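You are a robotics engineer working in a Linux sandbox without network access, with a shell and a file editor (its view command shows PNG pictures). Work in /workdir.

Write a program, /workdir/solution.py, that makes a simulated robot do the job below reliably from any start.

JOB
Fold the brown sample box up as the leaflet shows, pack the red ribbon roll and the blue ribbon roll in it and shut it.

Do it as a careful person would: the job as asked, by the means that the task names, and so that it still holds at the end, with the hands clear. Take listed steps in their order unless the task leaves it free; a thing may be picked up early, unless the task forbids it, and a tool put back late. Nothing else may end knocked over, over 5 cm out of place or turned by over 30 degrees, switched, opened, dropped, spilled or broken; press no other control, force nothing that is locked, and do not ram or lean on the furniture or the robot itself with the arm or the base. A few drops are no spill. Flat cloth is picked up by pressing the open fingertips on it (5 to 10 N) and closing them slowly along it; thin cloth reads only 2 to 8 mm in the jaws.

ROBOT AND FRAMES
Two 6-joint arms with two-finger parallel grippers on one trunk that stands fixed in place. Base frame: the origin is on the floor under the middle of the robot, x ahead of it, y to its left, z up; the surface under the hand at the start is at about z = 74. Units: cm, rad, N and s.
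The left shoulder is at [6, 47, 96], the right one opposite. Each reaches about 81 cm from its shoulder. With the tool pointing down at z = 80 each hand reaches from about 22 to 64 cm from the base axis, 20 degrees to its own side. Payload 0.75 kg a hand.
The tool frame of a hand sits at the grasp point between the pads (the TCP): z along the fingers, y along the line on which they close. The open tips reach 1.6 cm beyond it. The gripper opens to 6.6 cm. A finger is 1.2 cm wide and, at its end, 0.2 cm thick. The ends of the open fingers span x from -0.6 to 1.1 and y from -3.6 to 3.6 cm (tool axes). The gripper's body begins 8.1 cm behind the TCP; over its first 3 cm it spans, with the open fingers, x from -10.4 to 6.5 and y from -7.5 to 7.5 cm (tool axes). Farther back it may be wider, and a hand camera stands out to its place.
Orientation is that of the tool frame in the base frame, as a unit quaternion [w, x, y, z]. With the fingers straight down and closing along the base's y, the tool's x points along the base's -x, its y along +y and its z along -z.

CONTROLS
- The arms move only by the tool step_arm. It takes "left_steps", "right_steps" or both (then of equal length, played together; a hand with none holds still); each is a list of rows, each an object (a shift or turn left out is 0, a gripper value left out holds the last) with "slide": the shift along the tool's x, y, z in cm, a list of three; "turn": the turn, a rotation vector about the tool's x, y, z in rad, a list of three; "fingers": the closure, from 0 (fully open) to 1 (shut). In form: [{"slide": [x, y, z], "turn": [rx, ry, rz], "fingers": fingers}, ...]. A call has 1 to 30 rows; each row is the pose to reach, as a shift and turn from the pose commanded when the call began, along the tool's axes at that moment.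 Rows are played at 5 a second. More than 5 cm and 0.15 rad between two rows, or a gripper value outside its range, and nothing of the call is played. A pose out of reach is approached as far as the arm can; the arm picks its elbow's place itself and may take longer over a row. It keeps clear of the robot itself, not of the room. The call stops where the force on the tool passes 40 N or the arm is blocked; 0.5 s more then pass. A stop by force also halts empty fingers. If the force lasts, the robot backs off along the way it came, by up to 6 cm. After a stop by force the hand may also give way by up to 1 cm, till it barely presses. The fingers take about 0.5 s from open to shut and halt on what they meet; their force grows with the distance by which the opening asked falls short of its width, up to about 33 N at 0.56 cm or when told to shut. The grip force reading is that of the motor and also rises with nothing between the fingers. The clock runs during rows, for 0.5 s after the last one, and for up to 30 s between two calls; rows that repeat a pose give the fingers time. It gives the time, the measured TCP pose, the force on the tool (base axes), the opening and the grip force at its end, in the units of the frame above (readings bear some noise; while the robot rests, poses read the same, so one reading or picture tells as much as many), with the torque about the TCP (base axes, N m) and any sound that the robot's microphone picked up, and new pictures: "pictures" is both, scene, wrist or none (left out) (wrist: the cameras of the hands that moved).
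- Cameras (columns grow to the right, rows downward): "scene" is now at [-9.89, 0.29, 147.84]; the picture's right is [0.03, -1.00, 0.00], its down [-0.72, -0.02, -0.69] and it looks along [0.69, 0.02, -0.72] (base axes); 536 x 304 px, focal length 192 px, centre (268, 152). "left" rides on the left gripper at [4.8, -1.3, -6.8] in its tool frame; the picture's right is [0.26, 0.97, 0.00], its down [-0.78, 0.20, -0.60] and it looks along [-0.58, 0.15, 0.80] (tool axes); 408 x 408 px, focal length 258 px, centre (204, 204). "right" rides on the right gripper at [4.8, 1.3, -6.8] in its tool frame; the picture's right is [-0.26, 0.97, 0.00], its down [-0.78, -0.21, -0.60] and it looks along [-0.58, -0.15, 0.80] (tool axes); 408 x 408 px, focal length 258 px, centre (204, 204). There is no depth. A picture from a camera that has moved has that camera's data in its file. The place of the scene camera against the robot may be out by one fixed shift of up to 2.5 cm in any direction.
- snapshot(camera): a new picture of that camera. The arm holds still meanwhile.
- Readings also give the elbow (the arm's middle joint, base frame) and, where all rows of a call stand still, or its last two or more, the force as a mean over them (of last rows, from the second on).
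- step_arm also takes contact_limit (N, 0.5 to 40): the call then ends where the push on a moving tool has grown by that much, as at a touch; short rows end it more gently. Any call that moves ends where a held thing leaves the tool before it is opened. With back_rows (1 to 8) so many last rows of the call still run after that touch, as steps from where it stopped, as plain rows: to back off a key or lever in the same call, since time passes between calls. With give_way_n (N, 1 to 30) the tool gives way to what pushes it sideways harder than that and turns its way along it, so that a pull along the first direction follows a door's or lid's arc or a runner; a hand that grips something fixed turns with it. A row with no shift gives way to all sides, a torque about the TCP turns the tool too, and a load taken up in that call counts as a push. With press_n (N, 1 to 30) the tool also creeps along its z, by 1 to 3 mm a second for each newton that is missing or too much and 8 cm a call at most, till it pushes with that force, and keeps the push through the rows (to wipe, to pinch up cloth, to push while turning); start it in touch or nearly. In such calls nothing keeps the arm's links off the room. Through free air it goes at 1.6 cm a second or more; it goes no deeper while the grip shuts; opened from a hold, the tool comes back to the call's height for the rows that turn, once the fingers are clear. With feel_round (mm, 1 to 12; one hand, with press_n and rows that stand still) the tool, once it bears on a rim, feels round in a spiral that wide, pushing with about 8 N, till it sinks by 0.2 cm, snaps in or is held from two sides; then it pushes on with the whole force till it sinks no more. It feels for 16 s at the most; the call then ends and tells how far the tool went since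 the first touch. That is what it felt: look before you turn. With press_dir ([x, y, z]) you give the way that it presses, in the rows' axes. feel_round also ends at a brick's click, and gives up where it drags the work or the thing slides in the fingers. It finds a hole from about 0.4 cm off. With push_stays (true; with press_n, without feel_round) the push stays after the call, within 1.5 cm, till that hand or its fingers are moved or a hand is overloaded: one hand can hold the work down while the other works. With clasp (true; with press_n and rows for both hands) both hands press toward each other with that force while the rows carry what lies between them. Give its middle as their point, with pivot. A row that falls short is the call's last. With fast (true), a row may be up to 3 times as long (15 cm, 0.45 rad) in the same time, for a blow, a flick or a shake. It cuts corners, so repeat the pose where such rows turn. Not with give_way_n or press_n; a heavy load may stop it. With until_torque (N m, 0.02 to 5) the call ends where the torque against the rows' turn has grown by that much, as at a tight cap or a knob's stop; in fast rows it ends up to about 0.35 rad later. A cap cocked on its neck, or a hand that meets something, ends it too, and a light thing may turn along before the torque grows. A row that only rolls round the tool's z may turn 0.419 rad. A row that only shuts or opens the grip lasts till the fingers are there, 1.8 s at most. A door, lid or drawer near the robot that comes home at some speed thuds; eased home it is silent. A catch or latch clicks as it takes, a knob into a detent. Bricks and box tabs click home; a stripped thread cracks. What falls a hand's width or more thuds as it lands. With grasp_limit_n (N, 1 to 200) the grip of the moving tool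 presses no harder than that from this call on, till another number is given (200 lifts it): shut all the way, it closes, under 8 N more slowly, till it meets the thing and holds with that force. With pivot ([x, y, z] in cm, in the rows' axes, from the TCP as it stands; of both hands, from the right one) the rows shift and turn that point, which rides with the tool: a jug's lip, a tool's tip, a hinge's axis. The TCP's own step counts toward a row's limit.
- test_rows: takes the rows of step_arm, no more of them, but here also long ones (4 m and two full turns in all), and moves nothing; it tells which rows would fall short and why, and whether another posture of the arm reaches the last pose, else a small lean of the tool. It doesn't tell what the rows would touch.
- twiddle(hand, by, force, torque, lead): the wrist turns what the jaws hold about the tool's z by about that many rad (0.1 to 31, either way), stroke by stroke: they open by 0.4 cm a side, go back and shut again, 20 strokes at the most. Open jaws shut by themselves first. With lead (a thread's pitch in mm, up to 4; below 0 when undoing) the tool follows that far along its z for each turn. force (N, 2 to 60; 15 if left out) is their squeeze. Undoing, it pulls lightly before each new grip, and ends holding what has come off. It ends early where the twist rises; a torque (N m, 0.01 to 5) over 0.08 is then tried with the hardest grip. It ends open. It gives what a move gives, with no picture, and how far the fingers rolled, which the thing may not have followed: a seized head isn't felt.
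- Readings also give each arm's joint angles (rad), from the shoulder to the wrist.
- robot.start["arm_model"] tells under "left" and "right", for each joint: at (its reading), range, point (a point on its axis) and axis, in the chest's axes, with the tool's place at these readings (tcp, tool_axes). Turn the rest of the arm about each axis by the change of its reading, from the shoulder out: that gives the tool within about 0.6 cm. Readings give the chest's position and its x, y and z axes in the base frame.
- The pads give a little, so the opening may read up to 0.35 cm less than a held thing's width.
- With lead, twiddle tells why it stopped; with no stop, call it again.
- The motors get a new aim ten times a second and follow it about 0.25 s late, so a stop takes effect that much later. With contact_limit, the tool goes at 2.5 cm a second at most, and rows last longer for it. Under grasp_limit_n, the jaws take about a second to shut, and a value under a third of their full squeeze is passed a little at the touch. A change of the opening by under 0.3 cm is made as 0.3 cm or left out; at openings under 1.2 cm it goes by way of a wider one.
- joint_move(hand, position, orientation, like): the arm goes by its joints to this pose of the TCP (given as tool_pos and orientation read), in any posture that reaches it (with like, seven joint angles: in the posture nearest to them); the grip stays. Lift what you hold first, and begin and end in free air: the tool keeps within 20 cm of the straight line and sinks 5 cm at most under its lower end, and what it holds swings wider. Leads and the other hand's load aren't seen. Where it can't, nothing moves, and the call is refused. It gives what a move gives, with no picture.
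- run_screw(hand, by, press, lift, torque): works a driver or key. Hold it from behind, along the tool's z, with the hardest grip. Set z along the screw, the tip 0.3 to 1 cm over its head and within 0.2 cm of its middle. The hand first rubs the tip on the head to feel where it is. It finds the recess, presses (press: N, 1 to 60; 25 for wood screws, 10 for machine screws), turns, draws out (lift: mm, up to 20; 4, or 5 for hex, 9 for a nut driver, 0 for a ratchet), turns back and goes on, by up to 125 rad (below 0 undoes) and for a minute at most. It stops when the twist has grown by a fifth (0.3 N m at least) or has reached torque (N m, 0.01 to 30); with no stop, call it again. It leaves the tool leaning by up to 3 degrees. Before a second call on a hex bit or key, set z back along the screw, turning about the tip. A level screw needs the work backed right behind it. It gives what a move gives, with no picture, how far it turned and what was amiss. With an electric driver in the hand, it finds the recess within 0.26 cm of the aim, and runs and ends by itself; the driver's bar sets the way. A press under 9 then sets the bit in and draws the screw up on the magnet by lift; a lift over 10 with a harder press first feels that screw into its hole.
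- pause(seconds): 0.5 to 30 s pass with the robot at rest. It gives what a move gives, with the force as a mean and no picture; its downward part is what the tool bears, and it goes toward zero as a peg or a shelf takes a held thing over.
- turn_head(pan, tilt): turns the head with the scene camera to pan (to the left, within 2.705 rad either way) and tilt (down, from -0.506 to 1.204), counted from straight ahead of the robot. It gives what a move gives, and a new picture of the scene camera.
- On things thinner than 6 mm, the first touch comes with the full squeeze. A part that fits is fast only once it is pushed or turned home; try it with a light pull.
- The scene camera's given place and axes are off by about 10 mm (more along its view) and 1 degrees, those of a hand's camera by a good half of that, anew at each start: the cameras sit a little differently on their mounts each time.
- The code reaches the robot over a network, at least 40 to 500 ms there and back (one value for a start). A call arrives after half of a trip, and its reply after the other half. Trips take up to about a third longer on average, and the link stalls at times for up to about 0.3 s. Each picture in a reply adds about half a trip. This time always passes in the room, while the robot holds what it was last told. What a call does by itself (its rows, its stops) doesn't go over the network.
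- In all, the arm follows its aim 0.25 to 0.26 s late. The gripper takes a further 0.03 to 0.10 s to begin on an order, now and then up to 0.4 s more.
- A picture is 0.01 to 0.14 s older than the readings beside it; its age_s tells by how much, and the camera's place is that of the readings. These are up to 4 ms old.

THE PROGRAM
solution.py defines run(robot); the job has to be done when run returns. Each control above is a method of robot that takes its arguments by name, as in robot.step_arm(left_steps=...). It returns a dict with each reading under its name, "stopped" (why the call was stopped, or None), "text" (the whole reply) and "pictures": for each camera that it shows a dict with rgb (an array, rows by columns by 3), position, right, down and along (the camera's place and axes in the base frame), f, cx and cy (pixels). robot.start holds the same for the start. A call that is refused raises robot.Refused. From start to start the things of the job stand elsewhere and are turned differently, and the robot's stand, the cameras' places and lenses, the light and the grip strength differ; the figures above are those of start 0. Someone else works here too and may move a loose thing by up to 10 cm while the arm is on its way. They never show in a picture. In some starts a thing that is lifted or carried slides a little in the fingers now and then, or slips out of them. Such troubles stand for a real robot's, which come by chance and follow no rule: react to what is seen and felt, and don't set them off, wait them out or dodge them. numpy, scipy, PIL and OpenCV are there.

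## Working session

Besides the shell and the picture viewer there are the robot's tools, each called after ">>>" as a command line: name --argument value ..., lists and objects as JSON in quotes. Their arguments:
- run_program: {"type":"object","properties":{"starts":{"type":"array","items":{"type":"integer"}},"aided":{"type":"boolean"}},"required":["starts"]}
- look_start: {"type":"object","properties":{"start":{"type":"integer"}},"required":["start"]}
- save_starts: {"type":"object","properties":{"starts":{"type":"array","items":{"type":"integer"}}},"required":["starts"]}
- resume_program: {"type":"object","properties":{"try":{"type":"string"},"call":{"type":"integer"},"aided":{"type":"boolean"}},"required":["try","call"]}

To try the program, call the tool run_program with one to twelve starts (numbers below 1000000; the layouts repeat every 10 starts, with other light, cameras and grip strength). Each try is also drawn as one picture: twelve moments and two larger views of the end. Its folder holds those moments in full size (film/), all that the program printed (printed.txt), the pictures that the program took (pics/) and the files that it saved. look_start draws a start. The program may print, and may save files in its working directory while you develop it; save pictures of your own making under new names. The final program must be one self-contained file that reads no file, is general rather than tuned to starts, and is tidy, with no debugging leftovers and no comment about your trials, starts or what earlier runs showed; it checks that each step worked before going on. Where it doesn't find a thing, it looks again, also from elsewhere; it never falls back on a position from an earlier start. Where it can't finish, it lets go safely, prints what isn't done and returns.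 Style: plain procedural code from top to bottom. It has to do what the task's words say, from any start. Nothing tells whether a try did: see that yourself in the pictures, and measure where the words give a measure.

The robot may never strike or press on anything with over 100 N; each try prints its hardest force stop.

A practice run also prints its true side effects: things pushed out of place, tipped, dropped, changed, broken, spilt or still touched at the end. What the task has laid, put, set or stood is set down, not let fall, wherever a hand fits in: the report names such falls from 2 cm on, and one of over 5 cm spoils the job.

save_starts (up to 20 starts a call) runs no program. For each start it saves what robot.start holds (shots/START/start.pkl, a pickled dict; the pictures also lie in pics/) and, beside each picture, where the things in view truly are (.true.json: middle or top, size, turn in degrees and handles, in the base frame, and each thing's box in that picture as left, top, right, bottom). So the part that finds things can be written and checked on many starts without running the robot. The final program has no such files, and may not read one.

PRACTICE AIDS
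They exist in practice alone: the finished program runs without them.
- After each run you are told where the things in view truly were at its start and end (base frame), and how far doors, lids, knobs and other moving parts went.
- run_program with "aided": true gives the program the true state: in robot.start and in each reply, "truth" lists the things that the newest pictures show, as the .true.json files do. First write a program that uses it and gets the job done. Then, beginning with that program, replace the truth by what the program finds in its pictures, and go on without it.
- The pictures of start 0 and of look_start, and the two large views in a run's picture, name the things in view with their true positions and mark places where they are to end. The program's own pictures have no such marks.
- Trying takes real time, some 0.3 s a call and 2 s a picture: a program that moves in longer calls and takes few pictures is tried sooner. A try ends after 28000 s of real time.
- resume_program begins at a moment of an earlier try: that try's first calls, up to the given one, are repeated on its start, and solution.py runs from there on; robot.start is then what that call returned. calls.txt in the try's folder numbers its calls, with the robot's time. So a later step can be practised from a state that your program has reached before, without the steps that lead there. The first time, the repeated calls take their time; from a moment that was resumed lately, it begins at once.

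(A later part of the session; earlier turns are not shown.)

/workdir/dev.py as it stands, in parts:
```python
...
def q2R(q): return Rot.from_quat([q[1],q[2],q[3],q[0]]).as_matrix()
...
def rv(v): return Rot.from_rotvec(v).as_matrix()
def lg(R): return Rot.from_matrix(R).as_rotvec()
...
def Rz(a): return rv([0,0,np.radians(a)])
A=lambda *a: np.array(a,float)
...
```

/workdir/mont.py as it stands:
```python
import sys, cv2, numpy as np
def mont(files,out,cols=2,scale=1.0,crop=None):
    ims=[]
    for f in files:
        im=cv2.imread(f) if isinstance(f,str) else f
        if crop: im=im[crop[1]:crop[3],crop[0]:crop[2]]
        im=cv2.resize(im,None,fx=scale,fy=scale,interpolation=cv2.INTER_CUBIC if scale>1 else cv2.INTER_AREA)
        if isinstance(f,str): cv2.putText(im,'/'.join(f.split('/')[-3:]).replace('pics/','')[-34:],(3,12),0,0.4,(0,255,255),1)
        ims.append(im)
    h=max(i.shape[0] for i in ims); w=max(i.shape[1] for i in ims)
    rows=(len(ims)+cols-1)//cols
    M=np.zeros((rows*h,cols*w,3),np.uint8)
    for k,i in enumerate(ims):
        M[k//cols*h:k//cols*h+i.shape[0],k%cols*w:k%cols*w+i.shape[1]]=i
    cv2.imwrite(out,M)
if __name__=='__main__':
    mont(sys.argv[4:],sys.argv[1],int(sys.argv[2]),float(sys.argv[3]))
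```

```bash
cd /workdir; ls runs/005*; cat runs/005*/printed.txt
```

```text
calls.txt
film
film.png
log.pkl
pics
printed.txt
solution.py
 l p [39.84  8.31 97.02] p-c [-0.16  0.31 -0.98] rot [1.2 0.9 0.7] F [-7.6  9.2 -1.8] gap 6.6
 l p [43.88 -1.59 93.67] p-c [-0.12  0.41 -1.33] rot [1.7 1.2 0.3] F [-11.  12.  -3.] gap 6.6
 l p [35.9  11.98 90.37] p-c [-0.1  -0.02 -1.63] rot [ 1.4  1.1 -0.5] F [ 7.8 -7.8 -0.9] gap 6.6
 l p [37.95  5.43 86.46] p-c [-0.05  0.43 -1.54] rot [1.5 1.3 0.7] F [ 5.6 -7.3 -0.6] gap 6.6
 l p [39.47 15.36 87.93] p-c [-0.53  0.36 -2.07] rot [ 1.6  1.8 -0.3] F [ 0.7 -0.4 -3.4] gap 6.6
 l p [41.87 10.54 82.21] p-c [-0.13  0.54 -1.79] rot [ 2.   1.5 -0.1] F [ 6.9 -6.3 -2.7] gap 6.6
 l p [39.48 10.19 80.39] p-c [-0.52  0.19 -1.61] rot [ 1.4  1.5 -0. ] F [ 4.9 -6.4 -4.1] gap 6.6
 l p [39.42 10.27 80.4 ] p-c [-0.58  0.27 -1.6 ] rot [ 1.2  1.5 -0.6] F [ 5.4 -4.7 -3.5] gap 6.6
 l p [37.37 14.34 88.11] p-c [-0.63  0.34 -1.89] rot [ 1.5  1.8 -0.6] F [-0.1  0.3 -3.9] gap 6.6
 l p [43.68  9.95 79.53] p-c [-0.32 -0.05 -0.47] rot [ 0.4  0.3 -0.5] F [ 1.2 -2.2  2.9] gap 6.6
 r p [39.75 -8.23 96.99] p-c [-0.25 -0.23 -1.01] rot [-1.   1.1  0.5] F [-6.8 -8.6 -2.5] gap 6.6
 r p [43.82  1.58 93.66] p-c [-0.18 -0.42 -1.34] rot [-1.3  1.3 -0.6] F [ -9.9 -12.5  -2.7] gap 6.6
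 r p [ 35.82 -11.96  90.35] p-c [-0.18  0.04 -1.65] rot [-1.3  1.1  0.7] F [ 8.4  8.7 -1.6] gap 6.6
 r p [37.94 -5.31 86.75] p-c [-0.06 -0.31 -1.25] rot [-1.2  1.1 -0.6] F [ 4.4  4.9 -0.2] gap 6.6
 r p [ 39.42 -15.33  88.01] p-c [-0.58 -0.33 -1.99] rot [-1.7  2.1  0.5] F [-0.9 -0.5 -3.6] gap 6.6
 r p [ 41.78 -10.53  82.3 ] p-c [-0.22 -0.53 -1.7 ] rot [-1.6  1.5  0.1] F [ 6.3  6.9 -3.5] gap 6.6
 r p [ 39.44 -10.28  80.42] p-c [-0.56 -0.28 -1.58] rot [-1.3  1.7  0.1] F [ 5.1  6.5 -4.1] gap 6.6
 r p [ 39.52 -10.35  80.45] p-c [-0.48 -0.35 -1.55] rot [-1.4  1.3  0.2] F [ 5.4  4.8 -3.5] gap 6.6
 r p [ 37.35 -14.31  88.12] p-c [-0.65 -0.31 -1.88] rot [-1.7  2.   0.4] F [ 1.  -0.1 -4. ] gap 6.6
 r p [43.71 -9.96 79.57] p-c [-0.29  0.04 -0.43] rot [-0.5  0.3  0.2] F [2.  0.7 3.1] gap 6.6
 l p [30.86 22.38 81.12] p-c [-0.14  0.38 -0.88] rot [0.9 0.9 0.1] F [ 5.4 -4.  -4.2] gap 0.0
z79.0 l p [30.99 22.13 78.8 ] p-c [-0.01  0.13 -0.2 ] rot [0.2 0.2 0.1] F [ 2.4 -0.4  2.9] gap 0.0
z78.5 l p [30.96 22.12 78.29] p-c [-0.04  0.12 -0.21] rot [0.2 0.2 0.1] F [ 1.1 -0.1  2.9] gap 0.0
z78.0 l p [30.97 22.11 77.83] p-c [-0.03  0.11 -0.17] rot [0.1 0.1 0. ] F [1.8 0.  4. ] gap 0.0
z77.5 l p [30.93 22.13 77.4 ] p-c [-0.07  0.13 -0.1 ] rot [ 0.1  0.1 -0.1] F [ 2.3 -0.6  3.7] gap 0.0
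z77.0 l p [30.94 22.16 76.92] p-c [-0.06  0.16 -0.08] rot [0.1 0.1 0.1] F [ 1.2 -0.4  2.9] gap 0.0
z76.5 l p [30.92 22.21 76.36] p-c [-0.08  0.21 -0.14] rot [0.2 0.2 0. ] F [0.7 0.3 2.5] gap 0.0
z76.0 l p [30.91 22.21 76.04] p-c [-0.09  0.21  0.04] rot [0.3 0.2 0.2] F [-3.9  2.7 10.4] gap 0.0
z75.5 l p [30.92 22.2  76.03] p-c [-0.08  0.2   0.53] rot [ 0.3 -0.2  0.2] F [-13.9   9.6  31.7] gap 0.0
STOP step_arm stopped in row 1 (left hand): the force on the tool passed its limit at 54 N (the readings are from after the stop); the commanded pose is now the measured one
z75.0 l p [30.77 22.08 76.03] p-c [-0.23  0.08  1.03] rot [ 0.2 -0.4 -0.1] F [-5.9  0.5  6.1] gap 0.1
z74.5 l p [30.82 22.08 76.03] p-c [-0.18  0.08  1.53] rot [ 0.3 -0.7 -0.1] F [-8.4  3.4 12.6] gap 0.03
STOP step_arm stopped in row 1 (left hand): the force on the tool passed its limit at 47 N (the readings are from after the stop); the commanded pose is now the measured one
z74.0 l p [30.7  22.03 76.02] p-c [-0.3   0.03  2.02] rot [ 0.3 -0.8  0.1] F [-1.4  1.6  2.8] gap 0.0
z73.5 l p [30.74 22.01 76.01] p-c [-0.26  0.01  2.51] rot [ 0.5 -1.1  0.1] F [-10.7   8.3  16.4] gap 0.0
z73.0 l p [30.7  22.   75.99] p-c [-0.3   0.    2.99] rot [ 0.6 -1.5  0.1] F [-20.5  14.5  30.7] gap 0.0
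z73.5 l p [30.55 22.12 76.14] p-c [-0.45  0.12  2.64] rot [ 0.9 -1.3  0.1] F [ 2.7 -2.3 -5.2] gap 0.0
z74.0 l p [30.53 22.16 76.52] p-c [-0.47  0.16  2.52] rot [ 1.1 -1.2  0.1] F [ 2.8 -1.7 -4.5] gap 0.0
z74.5 l p [30.55 22.1  77.12] p-c [-0.45  0.1   2.62] rot [ 0.9 -1.3  0.1] F [ 2.  -3.7 -4.9] gap 0.0
z75.0 l p [30.52 22.14 77.56] p-c [-0.48  0.14  2.56] rot [ 1.1 -1.2  0.1] F [ 1.8 -2.3 -4.5] gap 0.0
z75.5 l p [30.49 22.14 78.09] p-c [-0.51  0.14  2.59] rot [ 1.1 -1.2  0.1] F [ 2.4 -2.9 -5.1] gap 0.0
z76.0 l p [30.45 22.18 78.49] p-c [-0.55  0.18  2.49] rot [ 1.2 -1.1  0.3] F [ 1.7 -1.2 -4.2] gap 0.0
z76.5 l p [30.43 22.19 78.97] p-c [-0.57  0.19  2.47] rot [ 1.2 -1.1  0.3] F [ 1.9 -2.3 -4.3] gap 0.0
z77.0 l p [30.39 22.27 79.4 ] p-c [-0.61  0.27  2.4 ] rot [ 1.3 -1.   0.1] F [ 1.  -0.1 -5.5] gap 0.0
z77.5 l p [30.34 22.31 79.94] p-c [-0.66  0.31  2.44] rot [ 1.3 -0.9  0.1] F [ 0.6 -0.6 -4.9] gap 0.0
z78.0 l p [30.3  22.36 80.42] p-c [-0.7   0.36  2.42] rot [ 1.3 -0.9  0.2] F [ 0.4  0.8 -4.8] gap 0.0
z78.5 l p [30.24 22.41 80.86] p-c [-0.76  0.41  2.36] rot [ 1.4 -0.8  0.3] F [ 0.3  0.1 -4.6] gap 0.0
x31.2 l p [30.27 22.35 81.36] p-c [-0.93  0.35  2.36] rot [ 1.5 -0.9  0. ] F [-0.6  0.2 -5.2] gap 0.0
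x31.4 l p [30.43 22.34 81.46] p-c [-0.97  0.34  2.46] rot [ 1.3 -0.9  0. ] F [-1.8 -0.3 -4.5] gap 0.0
x31.6 l p [30.64 22.27 81.59] p-c [-0.96  0.27  2.59] rot [ 1.3 -1.  -0.1] F [-1.5  0.  -3.7] gap 0.0
x31.8 l p [30.88 22.12 81.74] p-c [-0.92  0.12  2.74] rot [ 1.  -1.2 -0.1] F [-3.5  3.7 -1.2] gap 0.0
x32.0 l p [31.15 22.09 81.87] p-c [-0.85  0.09  2.87] rot [ 0.8 -1.4 -0. ] F [-4.6  2.9  1.2] gap 0.0
x32.2 l p [31.35 22.14 81.96] p-c [-0.85  0.14  2.96] rot [ 0.8 -1.4 -0. ] F [-4.3  3.5 -0.6] gap 0.0
x32.4 l p [31.46 22.04 82.03] p-c [-0.94  0.04  3.03] rot [ 0.8 -1.4 -0. ] F [-4.5  2.5  1.6] gap 0.0
x32.6 l p [31.69 22.03 82.09] p-c [-0.91  0.03  3.09] rot [ 0.8 -1.4 -0. ] F [-4.1  2.2  1.4] gap 0.0
x32.8 l p [31.9  22.04 82.04] p-c [-0.9   0.04  3.04] rot [ 0.8 -1.4 -0.2] F [-4.7  2.6  1.3] gap 0.0
x32.6 l p [31.92 22.03 82.05] p-c [-0.68  0.03  3.05] rot [ 0.7 -1.5 -0.2] F [-2.6  3.   1.7] gap 0.0
x32.4 l p [31.97 22.04 82.06] p-c [-0.43  0.04  3.06] rot [ 0.7 -1.6 -0.1] F [ 2.1 -0.8  0.6] gap 0.0
x32.2 l p [31.9  22.09 82.  ] p-c [-0.3   0.09  3.  ] rot [ 0.8 -1.6  0.2] F [ 3.2 -2.7 -0.9] gap 0.0
x32.0 l p [31.65 22.07 81.9 ] p-c [-0.35  0.07  2.9 ] rot [ 0.8 -1.5  0.2] F [ 4.8 -3.7 -2.4] gap 0.0
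x31.8 l p [31.41 22.07 81.81] p-c [-0.39  0.07  2.81] rot [ 1.  -1.4  0.2] F [ 4.2 -3.3 -2.2] gap 0.0
x31.6 l p [31.19 22.1  81.71] p-c [-0.41  0.1   2.71] rot [ 1.1 -1.4  0.3] F [ 5.5 -2.8 -2.6] gap 0.0
x31.4 l p [31.03 22.11 81.69] p-c [-0.37  0.11  2.69] rot [ 1.1 -1.3  0.4] F [ 4.9 -4.2 -3. ] gap 0.0
x31.2 l p [30.83 22.09 81.68] p-c [-0.37  0.09  2.68] rot [ 1.1 -1.4  0.3] F [ 5.8 -3.7 -3. ] gap 0.0
x31.0 l p [30.62 21.98 81.71] p-c [-0.38 -0.02  2.71] rot [ 1.  -1.3  0.1] F [ 4.  -2.7 -2.8] gap 0.0
t: 105.3
left_tool_pos: [30.83, 21.9, 76.32]
left_orientation: [0.178, 0.339, 0.922, -0.05]
left_force: [-0.9, -0.7, 2.0]
left_moment: [0.07, -0.06, -0.03]
left_finger_gap: 0.0
left_grip_force: 0.2
left_joint angles: [0.831, 0.344, 0.0, 2.368, -0.85, 0.096, 0.96]
left_elbow: [16.6, 35.4, 122.2]
right_tool_pos: [34.86, -34.93, 99.25]
right_orientation: [-0.011, -0.004, 1.0, -0.003]
right_force: [-0
 l p [30.57 22.22 79.58] p-c [-0.43  0.22  2.58] rot [ 1.  -1.4  0.3] F [ 3.  -3.3 -4.4] gap 0.0
```

```bash
cd /workdir; cat > an.py <<'E'
exec(open('/workdir/dev.py').read())
import glob,json,sys
from mont import mont
def run_dir(n=None):
    ds=sorted(glob.glob('/workdir/runs/*'))
    return ds[-1] if n is None else [d for d in ds if d.split('/')[-1].startswith('%03d'%n)][0]
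def load(n=None): return pickle.load(open(run_dir(n)+'/log.pkl','rb'))
def pics(L):
    out=[];last=None
    for i,(n,k,c,r) in enumerate(L):
        if 't' in r: last=r
        for cam,p in r.get('pictures',{}).items(): out.append((i,cam,p,last,r.get('truth')))
    return out
def camRT(p): return np.array([p['right'],p['down'],p['along']]).T,np.array(p['position'])
def proj(p,X,R=None,T=None):
    if R is None: R,T=camRT(p)
    c=(X-T)@R
    return np.stack([p['cx']+p['f']*c[...,0]/c[...,2],p['cy']+p['f']*c[...,1]/c[...,2]],-1)
def rect(p,c,yaw,R=None,T=None,s=15,xr=(-15,15),yr=(-21,35),z=74.28):
    y,x=np.meshgrid(np.arange(yr[0],yr[1],1/s),np.arange(xr[0],xr[1],1/s))
    X=np.stack([x,y,0*x],-1)@Rz(yaw).T+A(c[0],c[1],z)
    uv=proj(p,X,R,T).astype(np.float32)
    return cv2.remap(p['rgb'][...,::-1],uv[...,0]-.5,uv[...,1]-.5,cv2.INTER_CUBIC)
E
python3 -c "
exec(open('an.py').read())
P=[p for p in pics(load(5)) if p[0]>0]
mont([p[2]['rgb'][...,::-1] for p in P],'v/a.png',5,.75)
"
```

```text
(no output)
```

View /workdir/v/a.png

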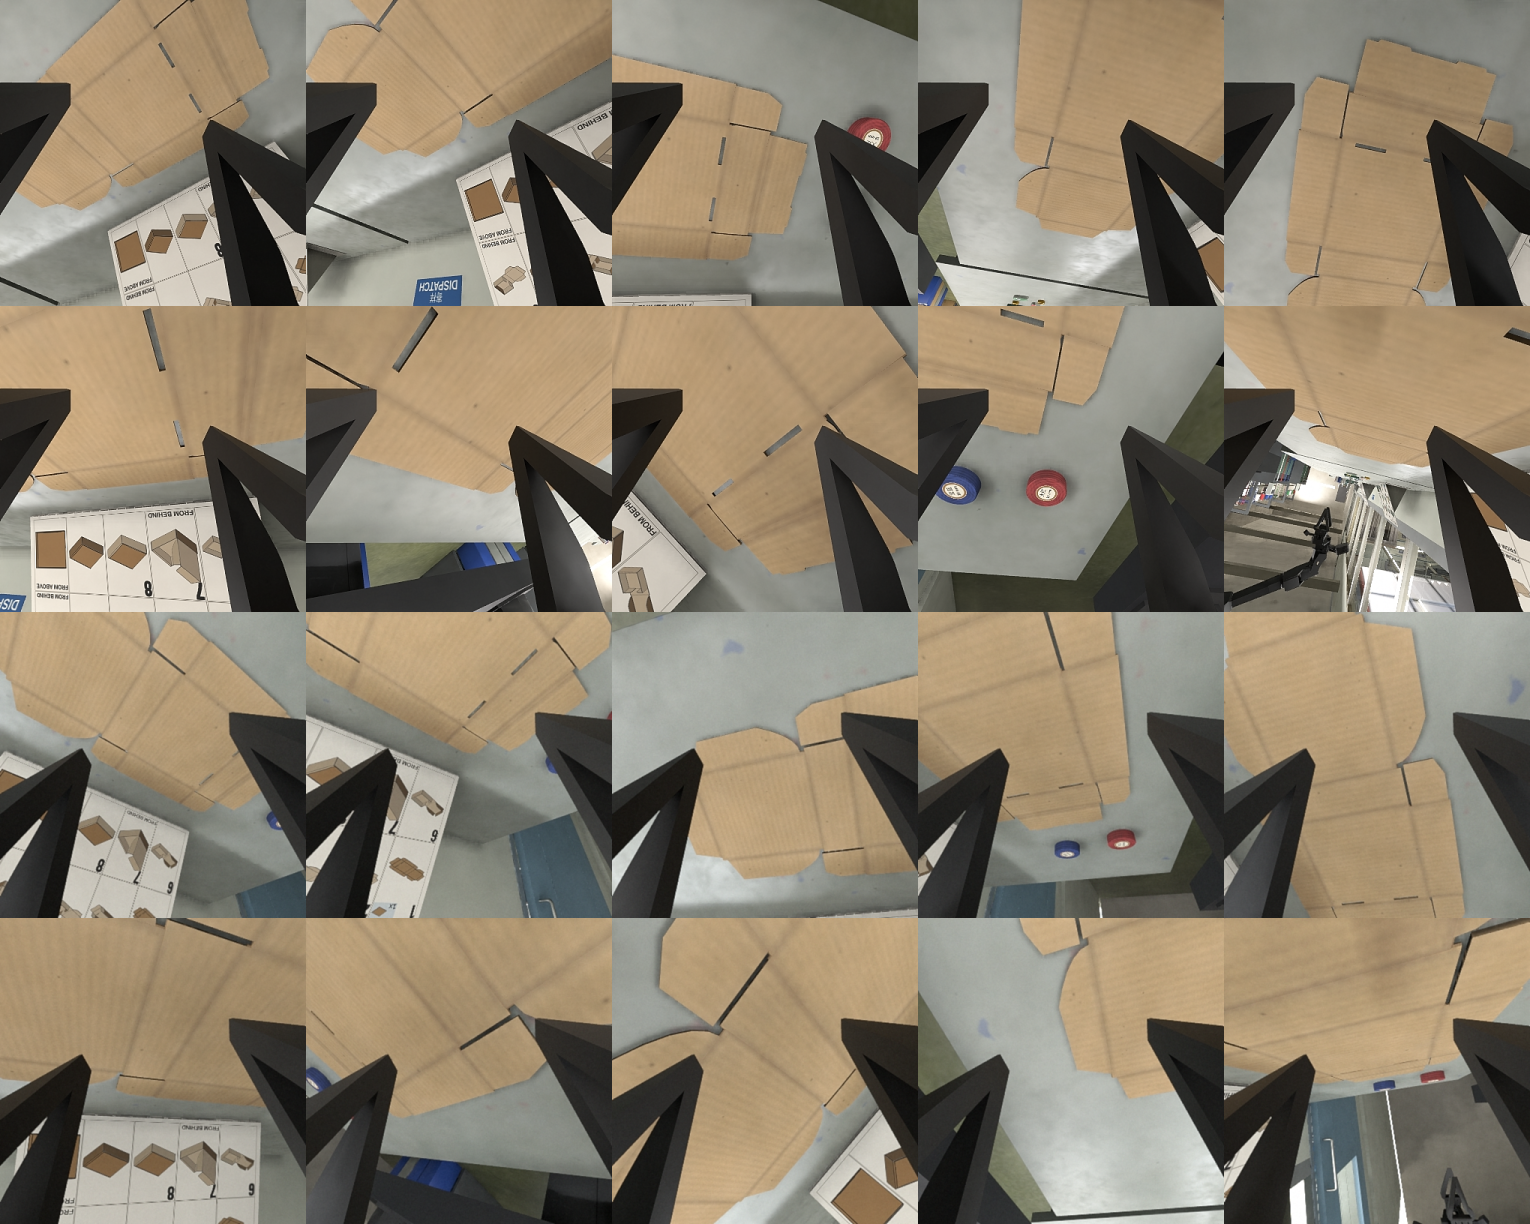

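```bash
cd /workdir; python3 -c "
exec(open('an.py').read())
P=[p for p in pics(load(5)) if p[0]>0]
ims=[]
for k in (4,12,2):
    im=rect(P[k][2],(45.9,3.9),-178,s=24).copy()
    for y in range(-20,36,5):
        cv2.line(im,((y+21)*24,0),((y+21)*24,720),(255,0,0),1); cv2.putText(im,str(y),((y+21)*24,12),0,.5,(0,0,255),1)
    for x in range(-15,16,5): cv2.line(im,(0,(x+15)*24),(1344,(x+15)*24),(255,0,0),1)
    ims.append(im)
mont(ims[:2],'v/a.png',1,1)
"
```

```text
(no output)
```

View /workdir/v/a.png

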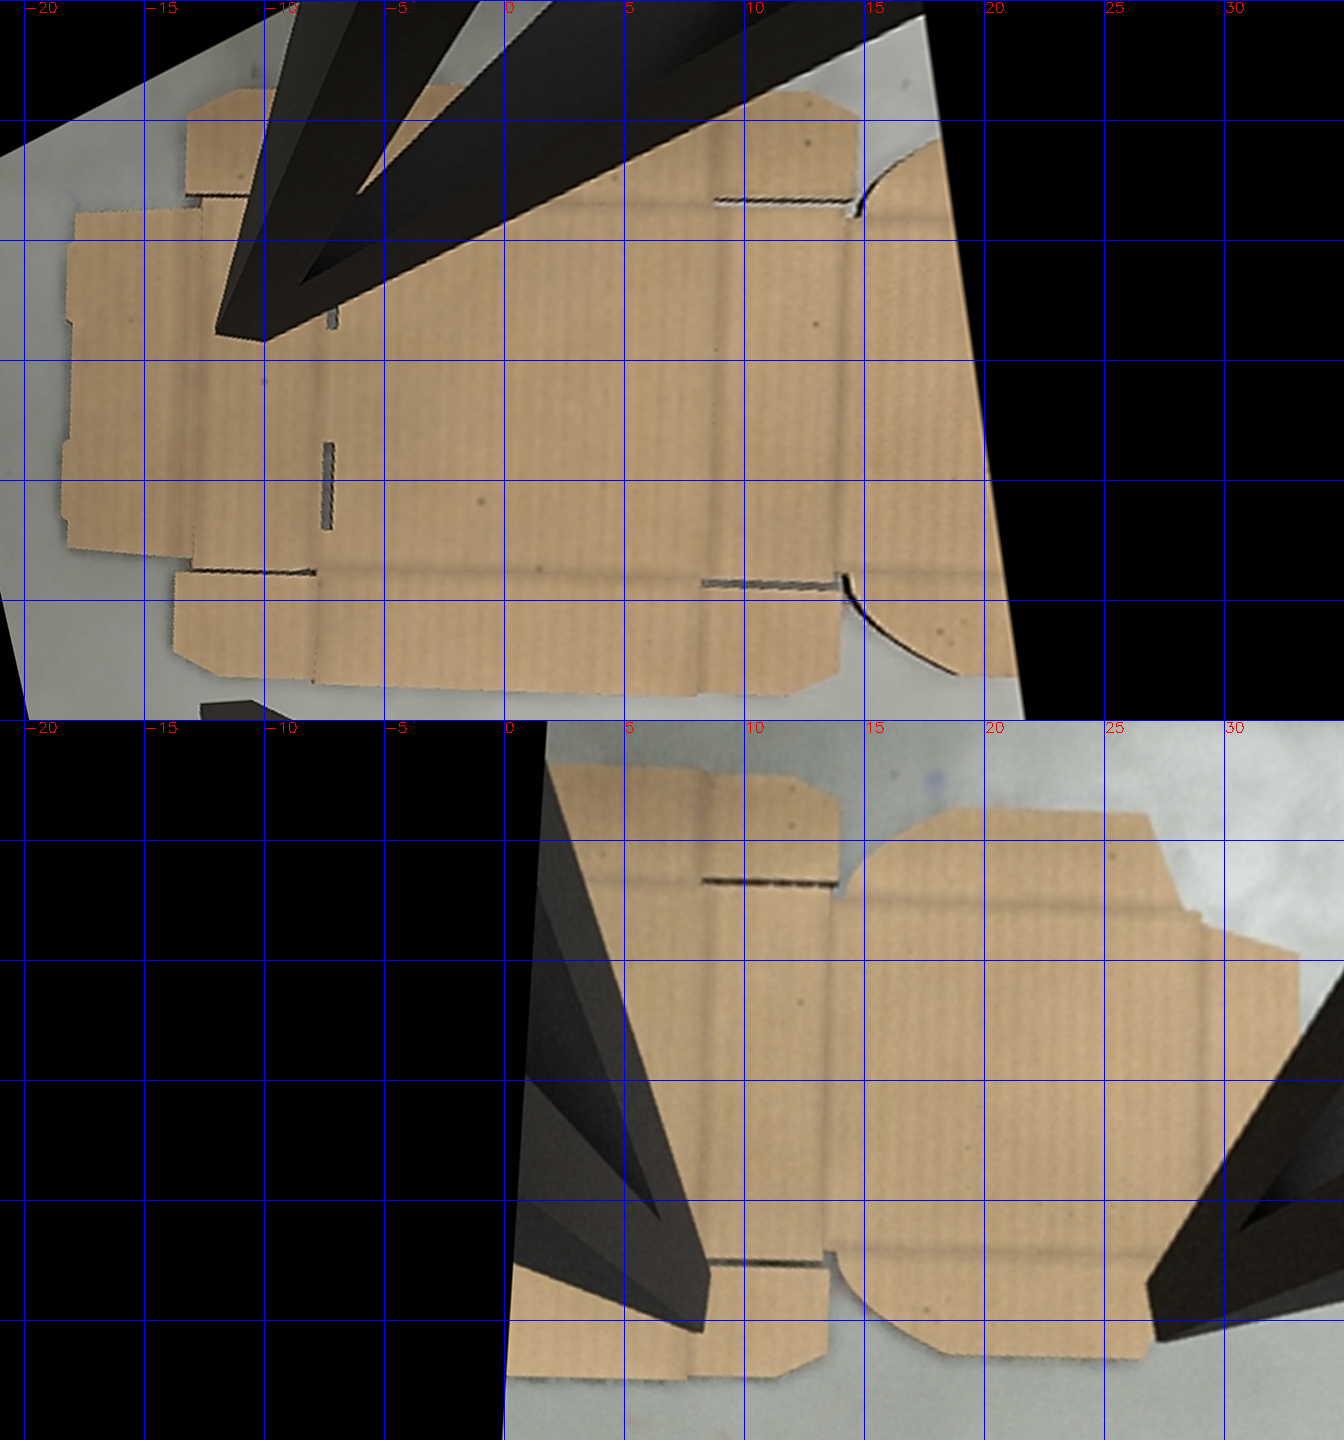

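```bash
cd /workdir; cat > ba.py <<'E'
exec(open('/workdir/an.py').read())
from scipy.optimize import least_squares
from scipy.ndimage import map_coordinates
par0=dict(sx=12.6,ex=12.4,ec=11.5,ecx=11.4,ey=13.5,ein=7.9,fx=7.7,ix0=7.3,ix1=7.0,iy=18.4,ty=18.7,t0=2.5,t1=5.9,s0=2.4,s1=6.0,sy0=7.15,sy1=7.65,wx=11.3,w0=18.2,w1=26.3,w2=27.7,fl0=6.8,fl1=5.6,fy=32.3,
 a1=13.8,a2=14.6,a3=15.9,fey=13.5,fex=12.4,fec=11.5,fecx=11.4)
def segs(q):
    # directed so that card lies on the left for x>0
    g=type('o',(),q)
    pl=[[(0,-g.iy),(g.t0,-g.iy)],[(g.t0+.2,-g.ty),(g.t1-.2,-g.ty)],[(g.t1+.1,-g.iy),(g.ix1,-g.iy),(g.ix0,-13.9)],
        [(8.1,-g.fey),(g.fecx,-g.fey),(g.fex,-g.fec),(g.fex,-8.1)],[(g.sx,-7.6),(g.sx,7.6)],[(g.ex,8.1),(g.ex,g.ec),(g.ecx,g.ey),(8.8,g.ey)],
        [(8.2,g.a1),(9.,g.a2),(10,g.a3),(g.wx,g.w0),(g.wx,g.w1),(7.3,g.w2)],[(g.fl0,28.3),(g.fl1,g.fy),(0,g.fy)],
        [(g.s0,-g.sy0),(g.s1,-g.sy0),(g.s1,-g.sy1),(g.s0,-g.sy1),(g.s0,-g.sy0)]]
    out=[]
    for l in pl:
        for a,b in zip(l,l[1:]):
            out.append((a,b)); out.append(((-b[0],b[1]),(-a[0],a[1])))
    return np.array(out,float)
S0=segs(par0); idx=[];tt=[]
for i,(a,b) in enumerate(S0):
    L=np.linalg.norm(b-a); n=max(1,int(L/.4))
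    for k in range(n): idx.append(i); tt.append((k+.5)/n)
idx=np.array(idx);tt=np.array(tt)[:,None]
TOP=.27
def pts(q):
    Sg=segs(q); a,b=Sg[idx,0],Sg[idx,1]; d=b-a; d/=np.linalg.norm(d,axis=1)[:,None]
    return np.c_[a+(b-a)*tt,np.full(len(a),TOP)],np.c_[d,0*d[:,0]]
def measure(p,R,T,X,D,rng):
    im=p['rgb'].astype(float); br=im.sum(2); ch=(im[...,0]-im[...,2])/(br+30)
    nout=np.c_[D[:,1],-D[:,0],0*D[:,0]]
    X=X.copy(); face=((T-X)*nout).sum(1)>0; X[face,2]=0
    u=proj(p,X,R,T); u2=proj(p,X+nout*.05,R,T); t=proj(p,X+D*.05,R,T)-u; t/=np.linalg.norm(t,axis=1)[:,None]
    n=np.c_[t[:,1],-t[:,0]]; n*=np.sign(((u2-u)*n).sum(1))[:,None]
    s=np.arange(-rng-2,rng+2.1,.5); uv=u[:,None]+n[:,None]*s[None,:,None]-.5
    c=map_coordinates(ch,[uv[...,1],uv[...,0]],order=1,cval=np.nan); b=map_coordinates(br,[uv[...,1],uv[...,0]],order=1,cval=np.nan)
    th=.085
    cr=(c[:,:-1]>th)&(c[:,1:]<=th); cr[:,:4]=0;cr[:,-4:]=0
    cr[:,:-4]&=(b[:,5:]>220)
    dist=np.where(cr,np.abs(s[:-1]),99); k=dist.argmin(1); r=np.arange(len(k)); ok=(dist[r,k]<99)&(((X-T)@R)[:,2]>3)
    off=s[k]+.5*(c[r,k]-th)/(c[r,k]-c[r,k+1]+1e-9)
    return ok,u+n*off[:,None],n,face
def fitpose(p,R,T,q,prior=1.):
    X,D=pts(q); R0,T0=R,T
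    for rng in (30,20,12,8,5,3,3):
        ok,m,n,face=measure(p,R,T,X,D,rng); Xo=X.copy(); Xo[face,2]=0
        if ok.sum()<10: return None
        def res(z): 
            Rr=rv(z[:3])@R0; e=((proj(p,Xo[ok],Rr,T0+z[3:])-m[ok])*n[ok]).sum(1)
            return np.r_[e,z[:3]/.04*prior,z[3:]/.7*prior]
        o=least_squares(res,np.r_[lg(R@R0.T),T-T0],loss='soft_l1' if rng>8 else 'cauchy',f_scale=max(.5,rng/8)); R,T=rv(o.x[:3])@R0,T0+o.x[3:]
    cov=np.linalg.inv(o.jac.T@o.jac)
    return R,T,ok,m,n,face,np.median(np.abs(o.fun[:-6])),np.sqrt(np.diag(cov))
if __name__=='__main__':
    P=[p for p in pics(load(5)) if p[0]>0]
    B=Rz(-178);c=A(45.9,3.9,74)
    q=dict(par0); names=list(q)
    cams={k:(B.T@camRT(P[k][2])[0],B.T@(camRT(P[k][2])[1]-c)) for k in range(len(P))}
    for it in range(3):
        F={}
        for k in cams:
            o=fitpose(P[k][2],*cams[k],q,.5)
            if o and o[2].sum()>45: F[k]=o
        ks=list(F)
        def res(z):
            qq=dict(zip(names,z[:len(names)])); X,D=pts(qq); out=[(z[:len(names)]-[par0[n] for n in names])*2,[(qq['sx']-12.6)*300]]
            for j,k in enumerate(ks):
                R,T,ok,m,n,face=F[k][:6]; d=z[len(names)+6*j:][:6]; Xo=X.copy(); Xo[face,2]=0
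                out.append(((proj(P[k][2],Xo[ok],rv(d[:3])@R,T+d[3:])-m[ok])*n[ok]).sum(1)); out.append(d*np.r_[10,10,10,1,1,1])
            return np.concatenate(out)
        o=least_squares(res,np.r_[[q[n] for n in names],np.zeros(6*len(ks))],loss='cauchy',f_scale=.5,max_nfev=12); q=dict(zip(names,o.x))
    print({n:round(float(v),2) for n,v in q.items()})
    pickle.dump(q,open('tpl.pkl','wb'))
    for k in F:
        R,T=F[k][:2]; R=B@R; T=B@T+c; R0,T0=camRT(P[k][2]); p0,Rt=A(*P[k][3][P[k][1]+'_tool_pos']),q2R(P[k][3][P[k][1]+'_orientation'])
        dR=R@R0.T
        print(k,P[k][1],F[k][2].sum(),round(F[k][6],2),'rot',np.degrees(lg(dR)),'tool',np.degrees(Rt.T@lg(dR)),'dTCP',T+dR@(p0-T0)-p0,'sd',F[k][7][3:].max().round(2))
E
time python3 ba.py
```

```text
{'sx': 12.6, 'ex': 12.44, 'ec': 11.5, 'ecx': 11.41, 'ey': 13.51, 'ein': 7.9, 'fx': 7.7, 'ix0': 7.3, 'ix1': 7.0, 'iy': 18.42, 'ty': 18.72, 't0': 2.5, 't1': 5.9, 's0': 2.41, 's1': 6.0, 'sy0': 7.12, 'sy1': 7.65, 'wx': 11.33, 'w0': 18.21, 'w1': 26.31, 'w2': 27.72, 'fl0': 6.82, 'fl1': 5.62, 'fy': 32.3, 'a1': 13.81, 'a2': 14.61, 'a3': 15.91, 'fey': 13.52, 'fex': 12.4, 'fec': 11.5, 'fecx': 11.4}
10 right 100 1.38 rot [-0. -0. -0.] tool [0. 0. 0.] dTCP [-0. -0. -0.] sd 1.19
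11 right 68 1.52 rot [ 0. -0.  0.] tool [ 0. -0. -0.] dTCP [0. 0. 0.] sd 1.26
12 right 128 1.37 rot [-0. -0.  0.] tool [ 0. -0. -0.] dTCP [-0.  0.  0.] sd 0.99
13 right 83 1.5 rot [-0. -0. -0.] tool [0. 0. 0.] dTCP [-0.  0. -0.] sd 1.17
14 right 75 1.5 rot [-0. -0.  0.] tool [ 0.  0. -0.] dTCP [-0. -0.  0.] sd 1.1
15 right 52 1.1 rot [-0.  0.  0.] tool [ 0.  0. -0.] dTCP [0. 0. 0.] sd 1.34
16 right 72 1.48 rot [ 0. -0.  0.] tool [ 0. -0. -0.] dTCP [ 0.  0. -0.] sd 1.29
17 right 46 1.67 rot [-0. -0.  0.] tool [-0. -0. -0.] dTCP [ 0. -0. -0.] sd 1.39
real	0m7.239s
user	0m8.436s
sys	0m0.149s
```

```bash
cd /workdir; sed -i 's/np.r_\[lg(R@R0.T),T-T0\],loss/np.r_[lg(R@R0.T),T-T0].round(9),loss/; s/max_nfev=12/max_nfev=25,x_scale="jac"/' ba.py; time python3 ba.py
```

```text
{'sx': 12.6, 'ex': 12.4, 'ec': 11.58, 'ecx': 11.41, 'ey': 13.58, 'ein': 7.9, 'fx': 7.7, 'ix0': 7.39, 'ix1': 7.1, 'iy': 18.49, 'ty': 18.78, 't0': 2.5, 't1': 5.9, 's0': 2.39, 's1': 6.03, 'sy0': 7.27, 'sy1': 7.75, 'wx': 11.32, 'w0': 18.31, 'w1': 26.3, 'w2': 27.9, 'fl0': 6.82, 'fl1': 5.55, 'fy': 32.69, 'a1': 14.1, 'a2': 14.68, 'a3': 15.9, 'fey': 13.83, 'fex': 12.41, 'fec': 11.83, 'fecx': 11.4}
0 left 244 0.08 rot [1.27 1.12 1.36] tool [ 0.05  1.7  -1.36] dTCP [0.98 0.55 0.48] sd 0.19
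1 left 155 0.07 rot [0.88 1.46 1.26] tool [ 0.38  1.56 -1.38] dTCP [0.94 0.5  0.33] sd 0.2
2 left 195 0.12 rot [1.86 1.11 0.73] tool [-1.48  1.15 -1.32] dTCP [0.61 1.05 0.42] sd 0.15
3 left 157 0.06 rot [1.31 1.35 0.94] tool [ 1.17  1.31 -1.16] dTCP [ 0.79 -0.15  0.31] sd 0.12
4 left 214 0.12 rot [1.5 0.5 1.5] tool [ 0.93  1.45 -1.33] dTCP [ 1.   -0.15  0.4 ] sd 0.06
5 left 124 0.08 rot [0.69 1.27 1.14] tool [-0.3   1.47 -1.08] dTCP [0.89 0.71 0.34] sd 0.14
6 left 96 0.07 rot [0.51 2.22 0.16] tool [ 1.55 -1.4  -0.94] dTCP [-0.13 -0.77  0.47] sd 0.16
7 left 117 0.1 rot [0.11 2.13 0.14] tool [-1.14  1.52 -0.99] dTCP [-0.09  0.73 -0.28] sd 0.07
8 left 73 0.08 rot [1.45 0.74 0.89] tool [-0.7  -1.41 -0.98] dTCP [-0.69  0.65  0.36] sd 0.43
9 left 148 0.06 rot [-0.73  2.43 -0.95] tool [ 2.4  -0.74 -1.02] dTCP [ 0.54 -0.6   0.62] sd 0.1
10 right 235 0.11 rot [-0.65 -2.11  0.99] tool [ 2.06 -0.84 -0.94] dTCP [-0.01  0.29 -0.52] sd 0.19
11 right 158 0.11 rot [-0.37 -2.24  0.81] tool [ 1.8  -1.   -1.26] dTCP [ 0.08  0.44 -0.52] sd 0.23
12 right 164 0.09 rot [-0.76 -1.89  1.31] tool [ 1.18 -1.91 -0.9 ] dTCP [-0.45  0.07 -0.9 ] sd 0.15
13 right 137 0.08 rot [-0.15 -2.54  1.5 ] tool [ 2.28  0.16 -1.87] dTCP [-0.19  0.62 -0.68] sd 0.16
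14 right 145 0.09 rot [-0.36 -2.18  1.81] tool [ 2.6   0.44 -1.1 ] dTCP [-0.09  0.27 -0.69] sd 0.09
15 right 81 0.08 rot [-0.33 -0.93  2.59] tool [-0.08 -0.67 -2.69] dTCP [ 0.08  0.44 -0.08] sd 0.89
16 right 85 0.07 rot [-0.31 -2.52  2.09] tool [ 0.96  1.08 -2.95] dTCP [-0.38  1.01 -0.38] sd 0.23
17 right 94 0.11 rot [-0.81 -1.76  1.93] tool [-0.16 -0.79 -2.61] dTCP [-0.3   0.65 -0.59] sd 0.13
18 right 78 0.07 rot [ 0.38 -2.04  1.54] tool [-1.95  0.32 -1.67] dTCP [-0.56  0.09 -0.56] sd 0.37
19 right 118 0.1 rot [-1.21 -2.24  1.29] tool [ 0.7   1.22 -2.49] dTCP [-0.6   0.78 -0.78] sd 0.11
real	0m17.551s
user	0m21.316s
sys	0m0.279s
```

```bash
cd /workdir; cat >> dev.py <<'E'
JI=[0,1,3,4,5,6]
def fk(m,q):
    "tool pose, joint points and axes (base frame) at the six readings q"
    R=np.eye(3);t=np.zeros(3);pts=[];axs=[]
    for j,a in zip(JI,q):
        ax=A(*m['axis'][j]); ax/=np.linalg.norm(ax); pt=A(*m['point'][j])
        pts.append(R@pt+t+A(0,0,96)); axs.append(R@ax)
        Rj=rv(ax*(a-m['at'][j])); t=t+R@(pt-Rj@pt); R=R@Rj
    U,_,V=np.linalg.svd(np.array(m['tool_axes']).T)
    return R@A(*m['tcp'])+t+A(0,0,96),R@U@V,np.array(pts),np.array(axs)
def jac(m,q):
    p,R,pts,axs=fk(m,q); return np.vstack([np.cross(axs,p-pts).T,axs.T])
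def joints(r,h): return np.array(r[h+'_joint angles'])[JI]
def ik(m,q,p,R,it=30):
    for _ in range(it):
        p1,R1,pts,axs=fk(m,q); e=np.r_[p-p1,20*lg(R@R1.T)]
        if np.abs(e).max()<1e-3: break
        J=np.vstack([np.cross(axs,p1-pts).T,20*axs.T]); d=np.linalg.solve(J.T@J+.05*np.eye(6),J.T@e); q=q+d*min(1,.4/np.abs(d).max())
    return q,np.linalg.norm(e)
def grav(m,q):
    p,R,pts,axs=fk(m,q)
    ms=[(.8,pts[1]*.3+pts[2]*.7,1),(.32,(pts[2]+pts[3])/2,2),(.41,pts[3]*.45+pts[4]*.55,3),(.12,pts[5],4),(.55,p-R[:,2]*11-R[:,0]*1.5,5)]
    return np.array([sum(np.cross(c-pts[j],A(0,0,-9.81*w))@axs[j]/100 for w,c,k in ms if k>=j) for j in range(6)])
E
cat > cal.py <<'E'
exec(open('/workdir/ba.py').read().split("if __name__")[0])
L=load(5); P=[p for p in pics(L) if p[0]>0]; q=pickle.load(open('tpl.pkl','rb'))
B=Rz(-178);c=A(45.9,3.9,74)
F=[fitpose(p[2],B.T@camRT(p[2])[0],B.T@(camRT(p[2])[1]-c),q,.5) for p in P]
X,D=pts(q)
for h in ('left','right'):
    m=L[0][3]['arm_model'][h]; ks=[k for k in range(20) if P[k][1]==h]
    dat=[]
    for k in ks:
        r=P[k][3]; qq=joints(r,h); p,R,_,_=fk(m,qq); p0,R0=A(*r[h+'_tool_pos']),q2R(r[h+'_orientation']); Rc,Tc=camRT(P[k][2])
        cm=L[P[k][0]][2][h]; qc,e=ik(m,qq,*cm)
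        print(k,'fkerr',p-p0,np.degrees(lg(R@R0.T)),'cam',R0.T@(Tc-p0),'q',qq,'g',grav(m,qq),'q-qc',np.degrees(qq-qc))
        dat.append((qq,grav(m,qq),R.T@Rc,R.T@(Tc-p),qq-qc))
    for mode in range(4):
        def res(z):
            out=[]
            for k,(qq,g,Rc,Tc,dq) in zip(ks,dat):
                p,R,_,_=fk(m,qq+z[:6]+(mode>0)*z[12:18]*g+(mode>1)*z[18:24]*np.tanh(g/.1)+(mode>2)*z[24:30]*np.tanh(dq/.002)); Rr=B.T@R@rv(z[6:9])@Rc; Tt=B.T@(p+R@(Tc+z[9:12])-c)
                _,_,ok,mm,n,face=F[k][:6]; Xo=X.copy(); Xo[face,2]=0
                out.append(((proj(P[k][2],Xo[ok],Rr,Tt)-mm[ok])*n[ok]).sum(1))
            return np.concatenate(out+[z[:9]/.01,z[9:12]/.2,z[12:]/.005])
        o=least_squares(res,np.zeros(30),loss='soft_l1',f_scale=.5,x_scale='jac'); z=o.x
        print(h,mode,'med',np.median(np.abs(o.fun)).round(2),'p90',np.percentile(np.abs(o.fun),90).round(2),'off',np.degrees(z[:6]),'cam',np.degrees(z[6:9]),z[9:12],np.degrees(z[12:]))
E
time python3 cal.py
```

```text
0 fkerr [ 0.01 -0.02  0.06] [-0.06 -0.06 -0.06] cam [ 4.7  -1.22 -6.71] q [ 0.85  0.6   0.98 -0.    1.58 -0.01] g [ 0.    7.59  3.38  0.    0.07 -0.  ] q-qc [-0.04  0.39  1.09 -0.11 -0.13  0.61]
1 fkerr [-0.06 -0.   -0.03] [ 0.15 -0.01 -0.05] cam [ 4.73 -1.25 -6.72] q [ 0.91  0.91  0.55  0.01  1.46 -0.05] g [ 0.    8.76  3.5  -0.01  0.21 -0.  ] q-qc [-0.04  0.85  0.63 -0.22  0.69  0.16]
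2 fkerr [-0.03  0.05 -0.08] [ 0.13  0.09 -0.02] cam [ 4.74 -1.23 -6.68] q [0.76 0.63 1.21 0.23 1.6  0.73] g [ 0.    7.39  3.08 -0.08 -0.12 -0.  ] q-qc [ 0.24  2.19 -0.19 -0.37 -0.03 -0.19]
3 fkerr [ 0.   -0.    0.02] [-0.02  0.02 -0.05] cam [ 4.77 -1.24 -6.61] q [ 0.87  0.62  1.31  0.12  1.11 -0.73] g [ 0.    7.51  3.22 -0.11  0.12  0.  ] q-qc [-0.27  1.6   0.08  0.01  0.24  0.41]
4 fkerr [ 0.03 -0.01 -0.03] [ 0.03  0.05 -0.06] cam [ 4.75 -1.24 -6.69] q [ 0.83  0.62  1.29 -0.17  1.47 -0.71] g [ 0.    7.32  3.04  0.05 -0.09  0.  ] q-qc [ 0.06  1.89  1.2   0.22 -0.67 -0.29]
5 fkerr [-0.01 -0.    0.02] [ 0.01 -0.   -0.02] cam [ 4.85 -1.29 -6.67] q [ 0.84  0.55  1.63 -0.17  0.68  0.43] g [ 0.    6.96  2.96  0.07  0.23 -0.  ] q-qc [-0.24  2.09 -0.31 -0.03  0.64 -0.46]
6 fkerr [-0.06  0.01  0.02] [0.02 0.05 0.02] cam [ 4.74 -1.3  -6.71] q [ 0.78  0.5   1.86  0.42  0.33 -2.2 ] g [ 0.    6.35  2.57 -0.11  0.18 -0.04] q-qc [ 0.35  1.78 -0.04 -0.76  0.26  1.07]
7 fkerr [-0.06 -0.02 -0.05] [0.08 0.02 0.03] cam [ 4.76 -1.24 -6.69] q [0.78 0.5  1.87 0.45 0.33 0.9 ] g [ 0.    6.38  2.61 -0.01  0.26  0.04] q-qc [ 0.19  1.77  0.2   0.71  0.2  -0.91]
8 fkerr [-0.01 -0.05  0.05] [-0.06 -0.03  0.01] cam [ 4.7  -1.33 -6.68] q [0.78 0.42 1.59 0.07 1.11 2.31] g [ 0.    6.37  2.95  0.02 -0.04 -0.  ] q-qc [ 0.2   1.69  1.03  0.28 -0.37 -0.5 ]
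9 fkerr [-0.03  0.02 -0.02] [ 0.13  0.12 -0.12] cam [ 4.81 -1.2  -6.72] q [ 0.55  0.69  1.69  1.2   0.71 -1.97] g [ 0.    7.07  2.53 -0.29 -0.19  0.  ] q-qc [ 0.25  0.48  0.   -0.46  0.09  0.09]
left 0 med 0.43 p90 1.28 off [ 0.09  0.5  -1.1  -0.65  2.07  0.04] cam [ 0.34 -0.08 -1.63] [-0.42  0.69 -0.22] [0. 0. 0. 0. 0. 0. 0. 0. 0. 0. 0. 0. 0. 0. 0. 0. 0. 0.]
left 1 med 0.37 p90 1.07 off [ 0.08  1.02 -0.89 -0.64  2.18  0.08] cam [ 0.37  0.03 -1.58] [-0.44  0.7  -0.32] [-0.   -0.05 -0.13 -0.62 -0.12 -0.12  0.    0.    0.    0.    0.    0.    0.    0.    0.    0.    0.    0.  ]
left 2 med 0.37 p90 1.05 off [ 0.07  1.14 -0.94 -0.63  2.22  0.09] cam [ 0.36  0.02 -1.57] [-0.44  0.7  -0.35] [-0.   -0.06 -0.12  0.01 -0.12 -0.01  0.    0.08 -0.08 -0.13 -0.01 -0.6   0.    0.    0.    0.    0.    0.  ]
left 3 med 0.3 p90 0.77 off [ 0.03  0.06  0.24 -0.52  2.53  0.  ] cam [ 0.18 -0.01 -1.52] [-0.45  0.7  -0.16] [-0.    0.08 -0.59  0.89 -1.58 -0.01  0.    0.01  0.05 -0.03  0.33 -0.35 -0.09 -0.01 -0.04 -0.09 -0.01  0.06]
10 fkerr [ 0.07 -0.04  0.04] [-0.02 -0.16 -0.03] cam [ 4.77  1.27 -6.78] q [ 0.85  0.6   0.98  0.    1.58 -0.03] g [ 0.    7.59  3.38 -0.    0.07  0.  ] q-qc [-0.05  0.39  1.2  -0.   -0.23 -0.48]
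11 fkerr [-0.   -0.01  0.05] [-0.01  0.03 -0.05] cam [ 4.65  1.25 -6.74] q [ 0.9   0.9   0.57  0.02  1.45 -0.04] g [ 0.    8.74  3.51 -0.01  0.22  0.  ] q-qc [-0.16  0.15  1.91  0.13 -0.22  0.51]
12 fkerr [ 0.04 -0.03  0.05] [ 0.08 -0.03  0.  ] cam [ 4.8   1.25 -6.77] q [0.76 0.62 1.21 0.23 1.59 0.73] g [ 0.    7.38  3.08 -0.09 -0.12 -0.  ] q-qc [ 0.24  1.96 -0.03 -0.26 -0.24 -0.47]
13 fkerr [ 0.01 -0.   -0.04] [-0.02  0.09  0.03] cam [ 4.76  1.26 -6.75] q [ 0.87  0.62  1.31  0.13  1.11 -0.74] g [ 0.    7.51  3.23 -0.11  0.12  0.  ] q-qc [-0.22  1.42 -0.03  0.12  0.25  0.29]
14 fkerr [ 0.02  0.01 -0.02] [ 0.1   0.05 -0.08] cam [ 4.76  1.26 -6.8 ] q [ 0.83  0.62  1.28 -0.17  1.48 -0.72] g [ 0.    7.33  3.04  0.05 -0.09  0.  ] q-qc [ 0.05  1.89  1.02  0.44 -0.37 -0.41]
15 fkerr [-0.01  0.01 -0.02] [-0.06 -0.    0.13] cam [ 4.78  1.26 -6.78] q [ 0.84  0.55  1.63 -0.17  0.67  0.42] g [ 0.    6.94  2.96  0.07  0.24 -0.  ] q-qc [-0.24  1.86  0.04  0.26  0.25 -0.75]
16 fkerr [-0.04 -0.    0.01] [0.04 0.   0.06] cam [ 4.73  1.29 -6.79] q [ 0.78  0.5   1.87  0.44  0.33 -2.22] g [ 0.    6.33  2.57 -0.11  0.18 -0.04] q-qc [ 0.16  1.66  0.19  0.47  0.27 -0.3 ]
17 fkerr [-0.02  0.03 -0.02] [ 0.03 -0.08 -0.06] cam [ 4.77  1.22 -6.78] q [0.78 0.5  1.87 0.43 0.33 0.92] g [ 0.    6.38  2.61 -0.    0.27  0.04] q-qc [ 0.19  1.65  0.26 -0.2  -0.14  0.12]
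18 fkerr [-0.02 -0.05 -0.03] [-0.1   0.    0.04] cam [ 4.71  1.25 -6.82] q [0.78 0.43 1.59 0.07 1.11 2.31] g [ 0.    6.37  2.95  0.02 -0.05 -0.  ] q-qc [ 0.2   1.82  0.94  0.17 -0.06 -0.33]
19 fkerr [-0.02  0.03 -0.  ] [-0.03  0.01  0.03] cam [ 4.79  1.27 -6.76] q [ 0.55  0.68  1.69  1.2   0.7  -1.96] g [ 0.    7.07  2.54 -0.29 -0.19  0.  ] q-qc [ 0.34  0.37  0.03 -0.49 -0.19  0.44]
right 0 med 0.4 p90 1.33 off [ 1.   -0.64  0.74 -1.52 -1.13  0.02] cam [ 0.65 -0.12 -0.23] [-0.03 -0.06  0.92] [0. 0. 0. 0. 0. 0. 0. 0. 0. 0. 0. 0. 0. 0. 0. 0. 0. 0.]
right 1 med 0.38 p90 1.26 off [ 0.97 -1.58  1.33 -1.46 -1.05  0.07] cam [ 0.68 -0.12 -0.29] [-0.05 -0.05  1.11] [ 0.    0.09 -0.16  1.12  0.32 -0.07  0.    0.    0.    0.    0.    0.    0.    0.    0.    0.    0.    0.  ]
right 2 med 0.35 p90 1.31 off [ 0.94 -1.82  1.7  -1.4  -0.97  0.06] cam [ 0.73 -0.14 -0.31] [-0.05 -0.04  1.2 ] [-0.    0.13 -0.31  1.55  0.   -0.01  0.   -0.08  0.08 -0.03  0.11 -0.64  0.    0.    0.    0.    0.    0.  ]
right 3 med 0.32 p90 0.98 off [ 0.96  0.62  0.08 -1.46 -1.21 -0.03] cam [ 0.62 -0.16 -0.2 ] [-0.03 -0.01  0.89] [-0.   -0.09  0.23  1.54  0.38  0.01  0.    0.07  0.02 -0.16 -0.08  0.11  0.12 -0.71  0.04 -0.01  0.03 -0.19]
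real	0m16.795s
user	0m28.552s
sys	0m0.337s
```

```bash
cd /workdir; cat > top.py <<'E'
exec(open('an.py').read())
ims=[]
for s in range(10):
    acc=None
    for ss in (s,s+10):
        st=pickle.load(open(f'shots/{ss}/start.pkl','rb')); p=st['pictures']['scene']
        x,y=np.meshgrid(np.arange(95,0,-.3),np.arange(60,-60,-.3),indexing='ij')
        uv=proj(p,np.stack([x,y,0*x+74],-1)).astype(np.float32)
        im=cv2.remap(p['rgb'][...,::-1],uv[...,0]-.5,uv[...,1]-.5,cv2.INTER_CUBIC)
        acc=im if acc is None else np.maximum(acc,im) if 0 else np.where((acc.sum(2,dtype=int)<170)[...,None],im,acc)
    im=acc.copy(); f=lambda x,y:(int((60-y)/.3),int((95-x)/.3))
    for yy in (47,-47): cv2.circle(im,f(6,yy),int(60/.3),(0,255,0),1)
    for xx in (20,40,60): cv2.line(im,f(xx,60),f(xx,-60),(255,0,0),1)
    cv2.line(im,f(0,0),f(95,0),(255,0,0),1); cv2.putText(im,str(s),(5,20),0,.7,(0,255,255),2)
    ims.append(im)
mont(ims,'v/a.png',4,1)
E
python3 top.py
```

```text
(no output)
```

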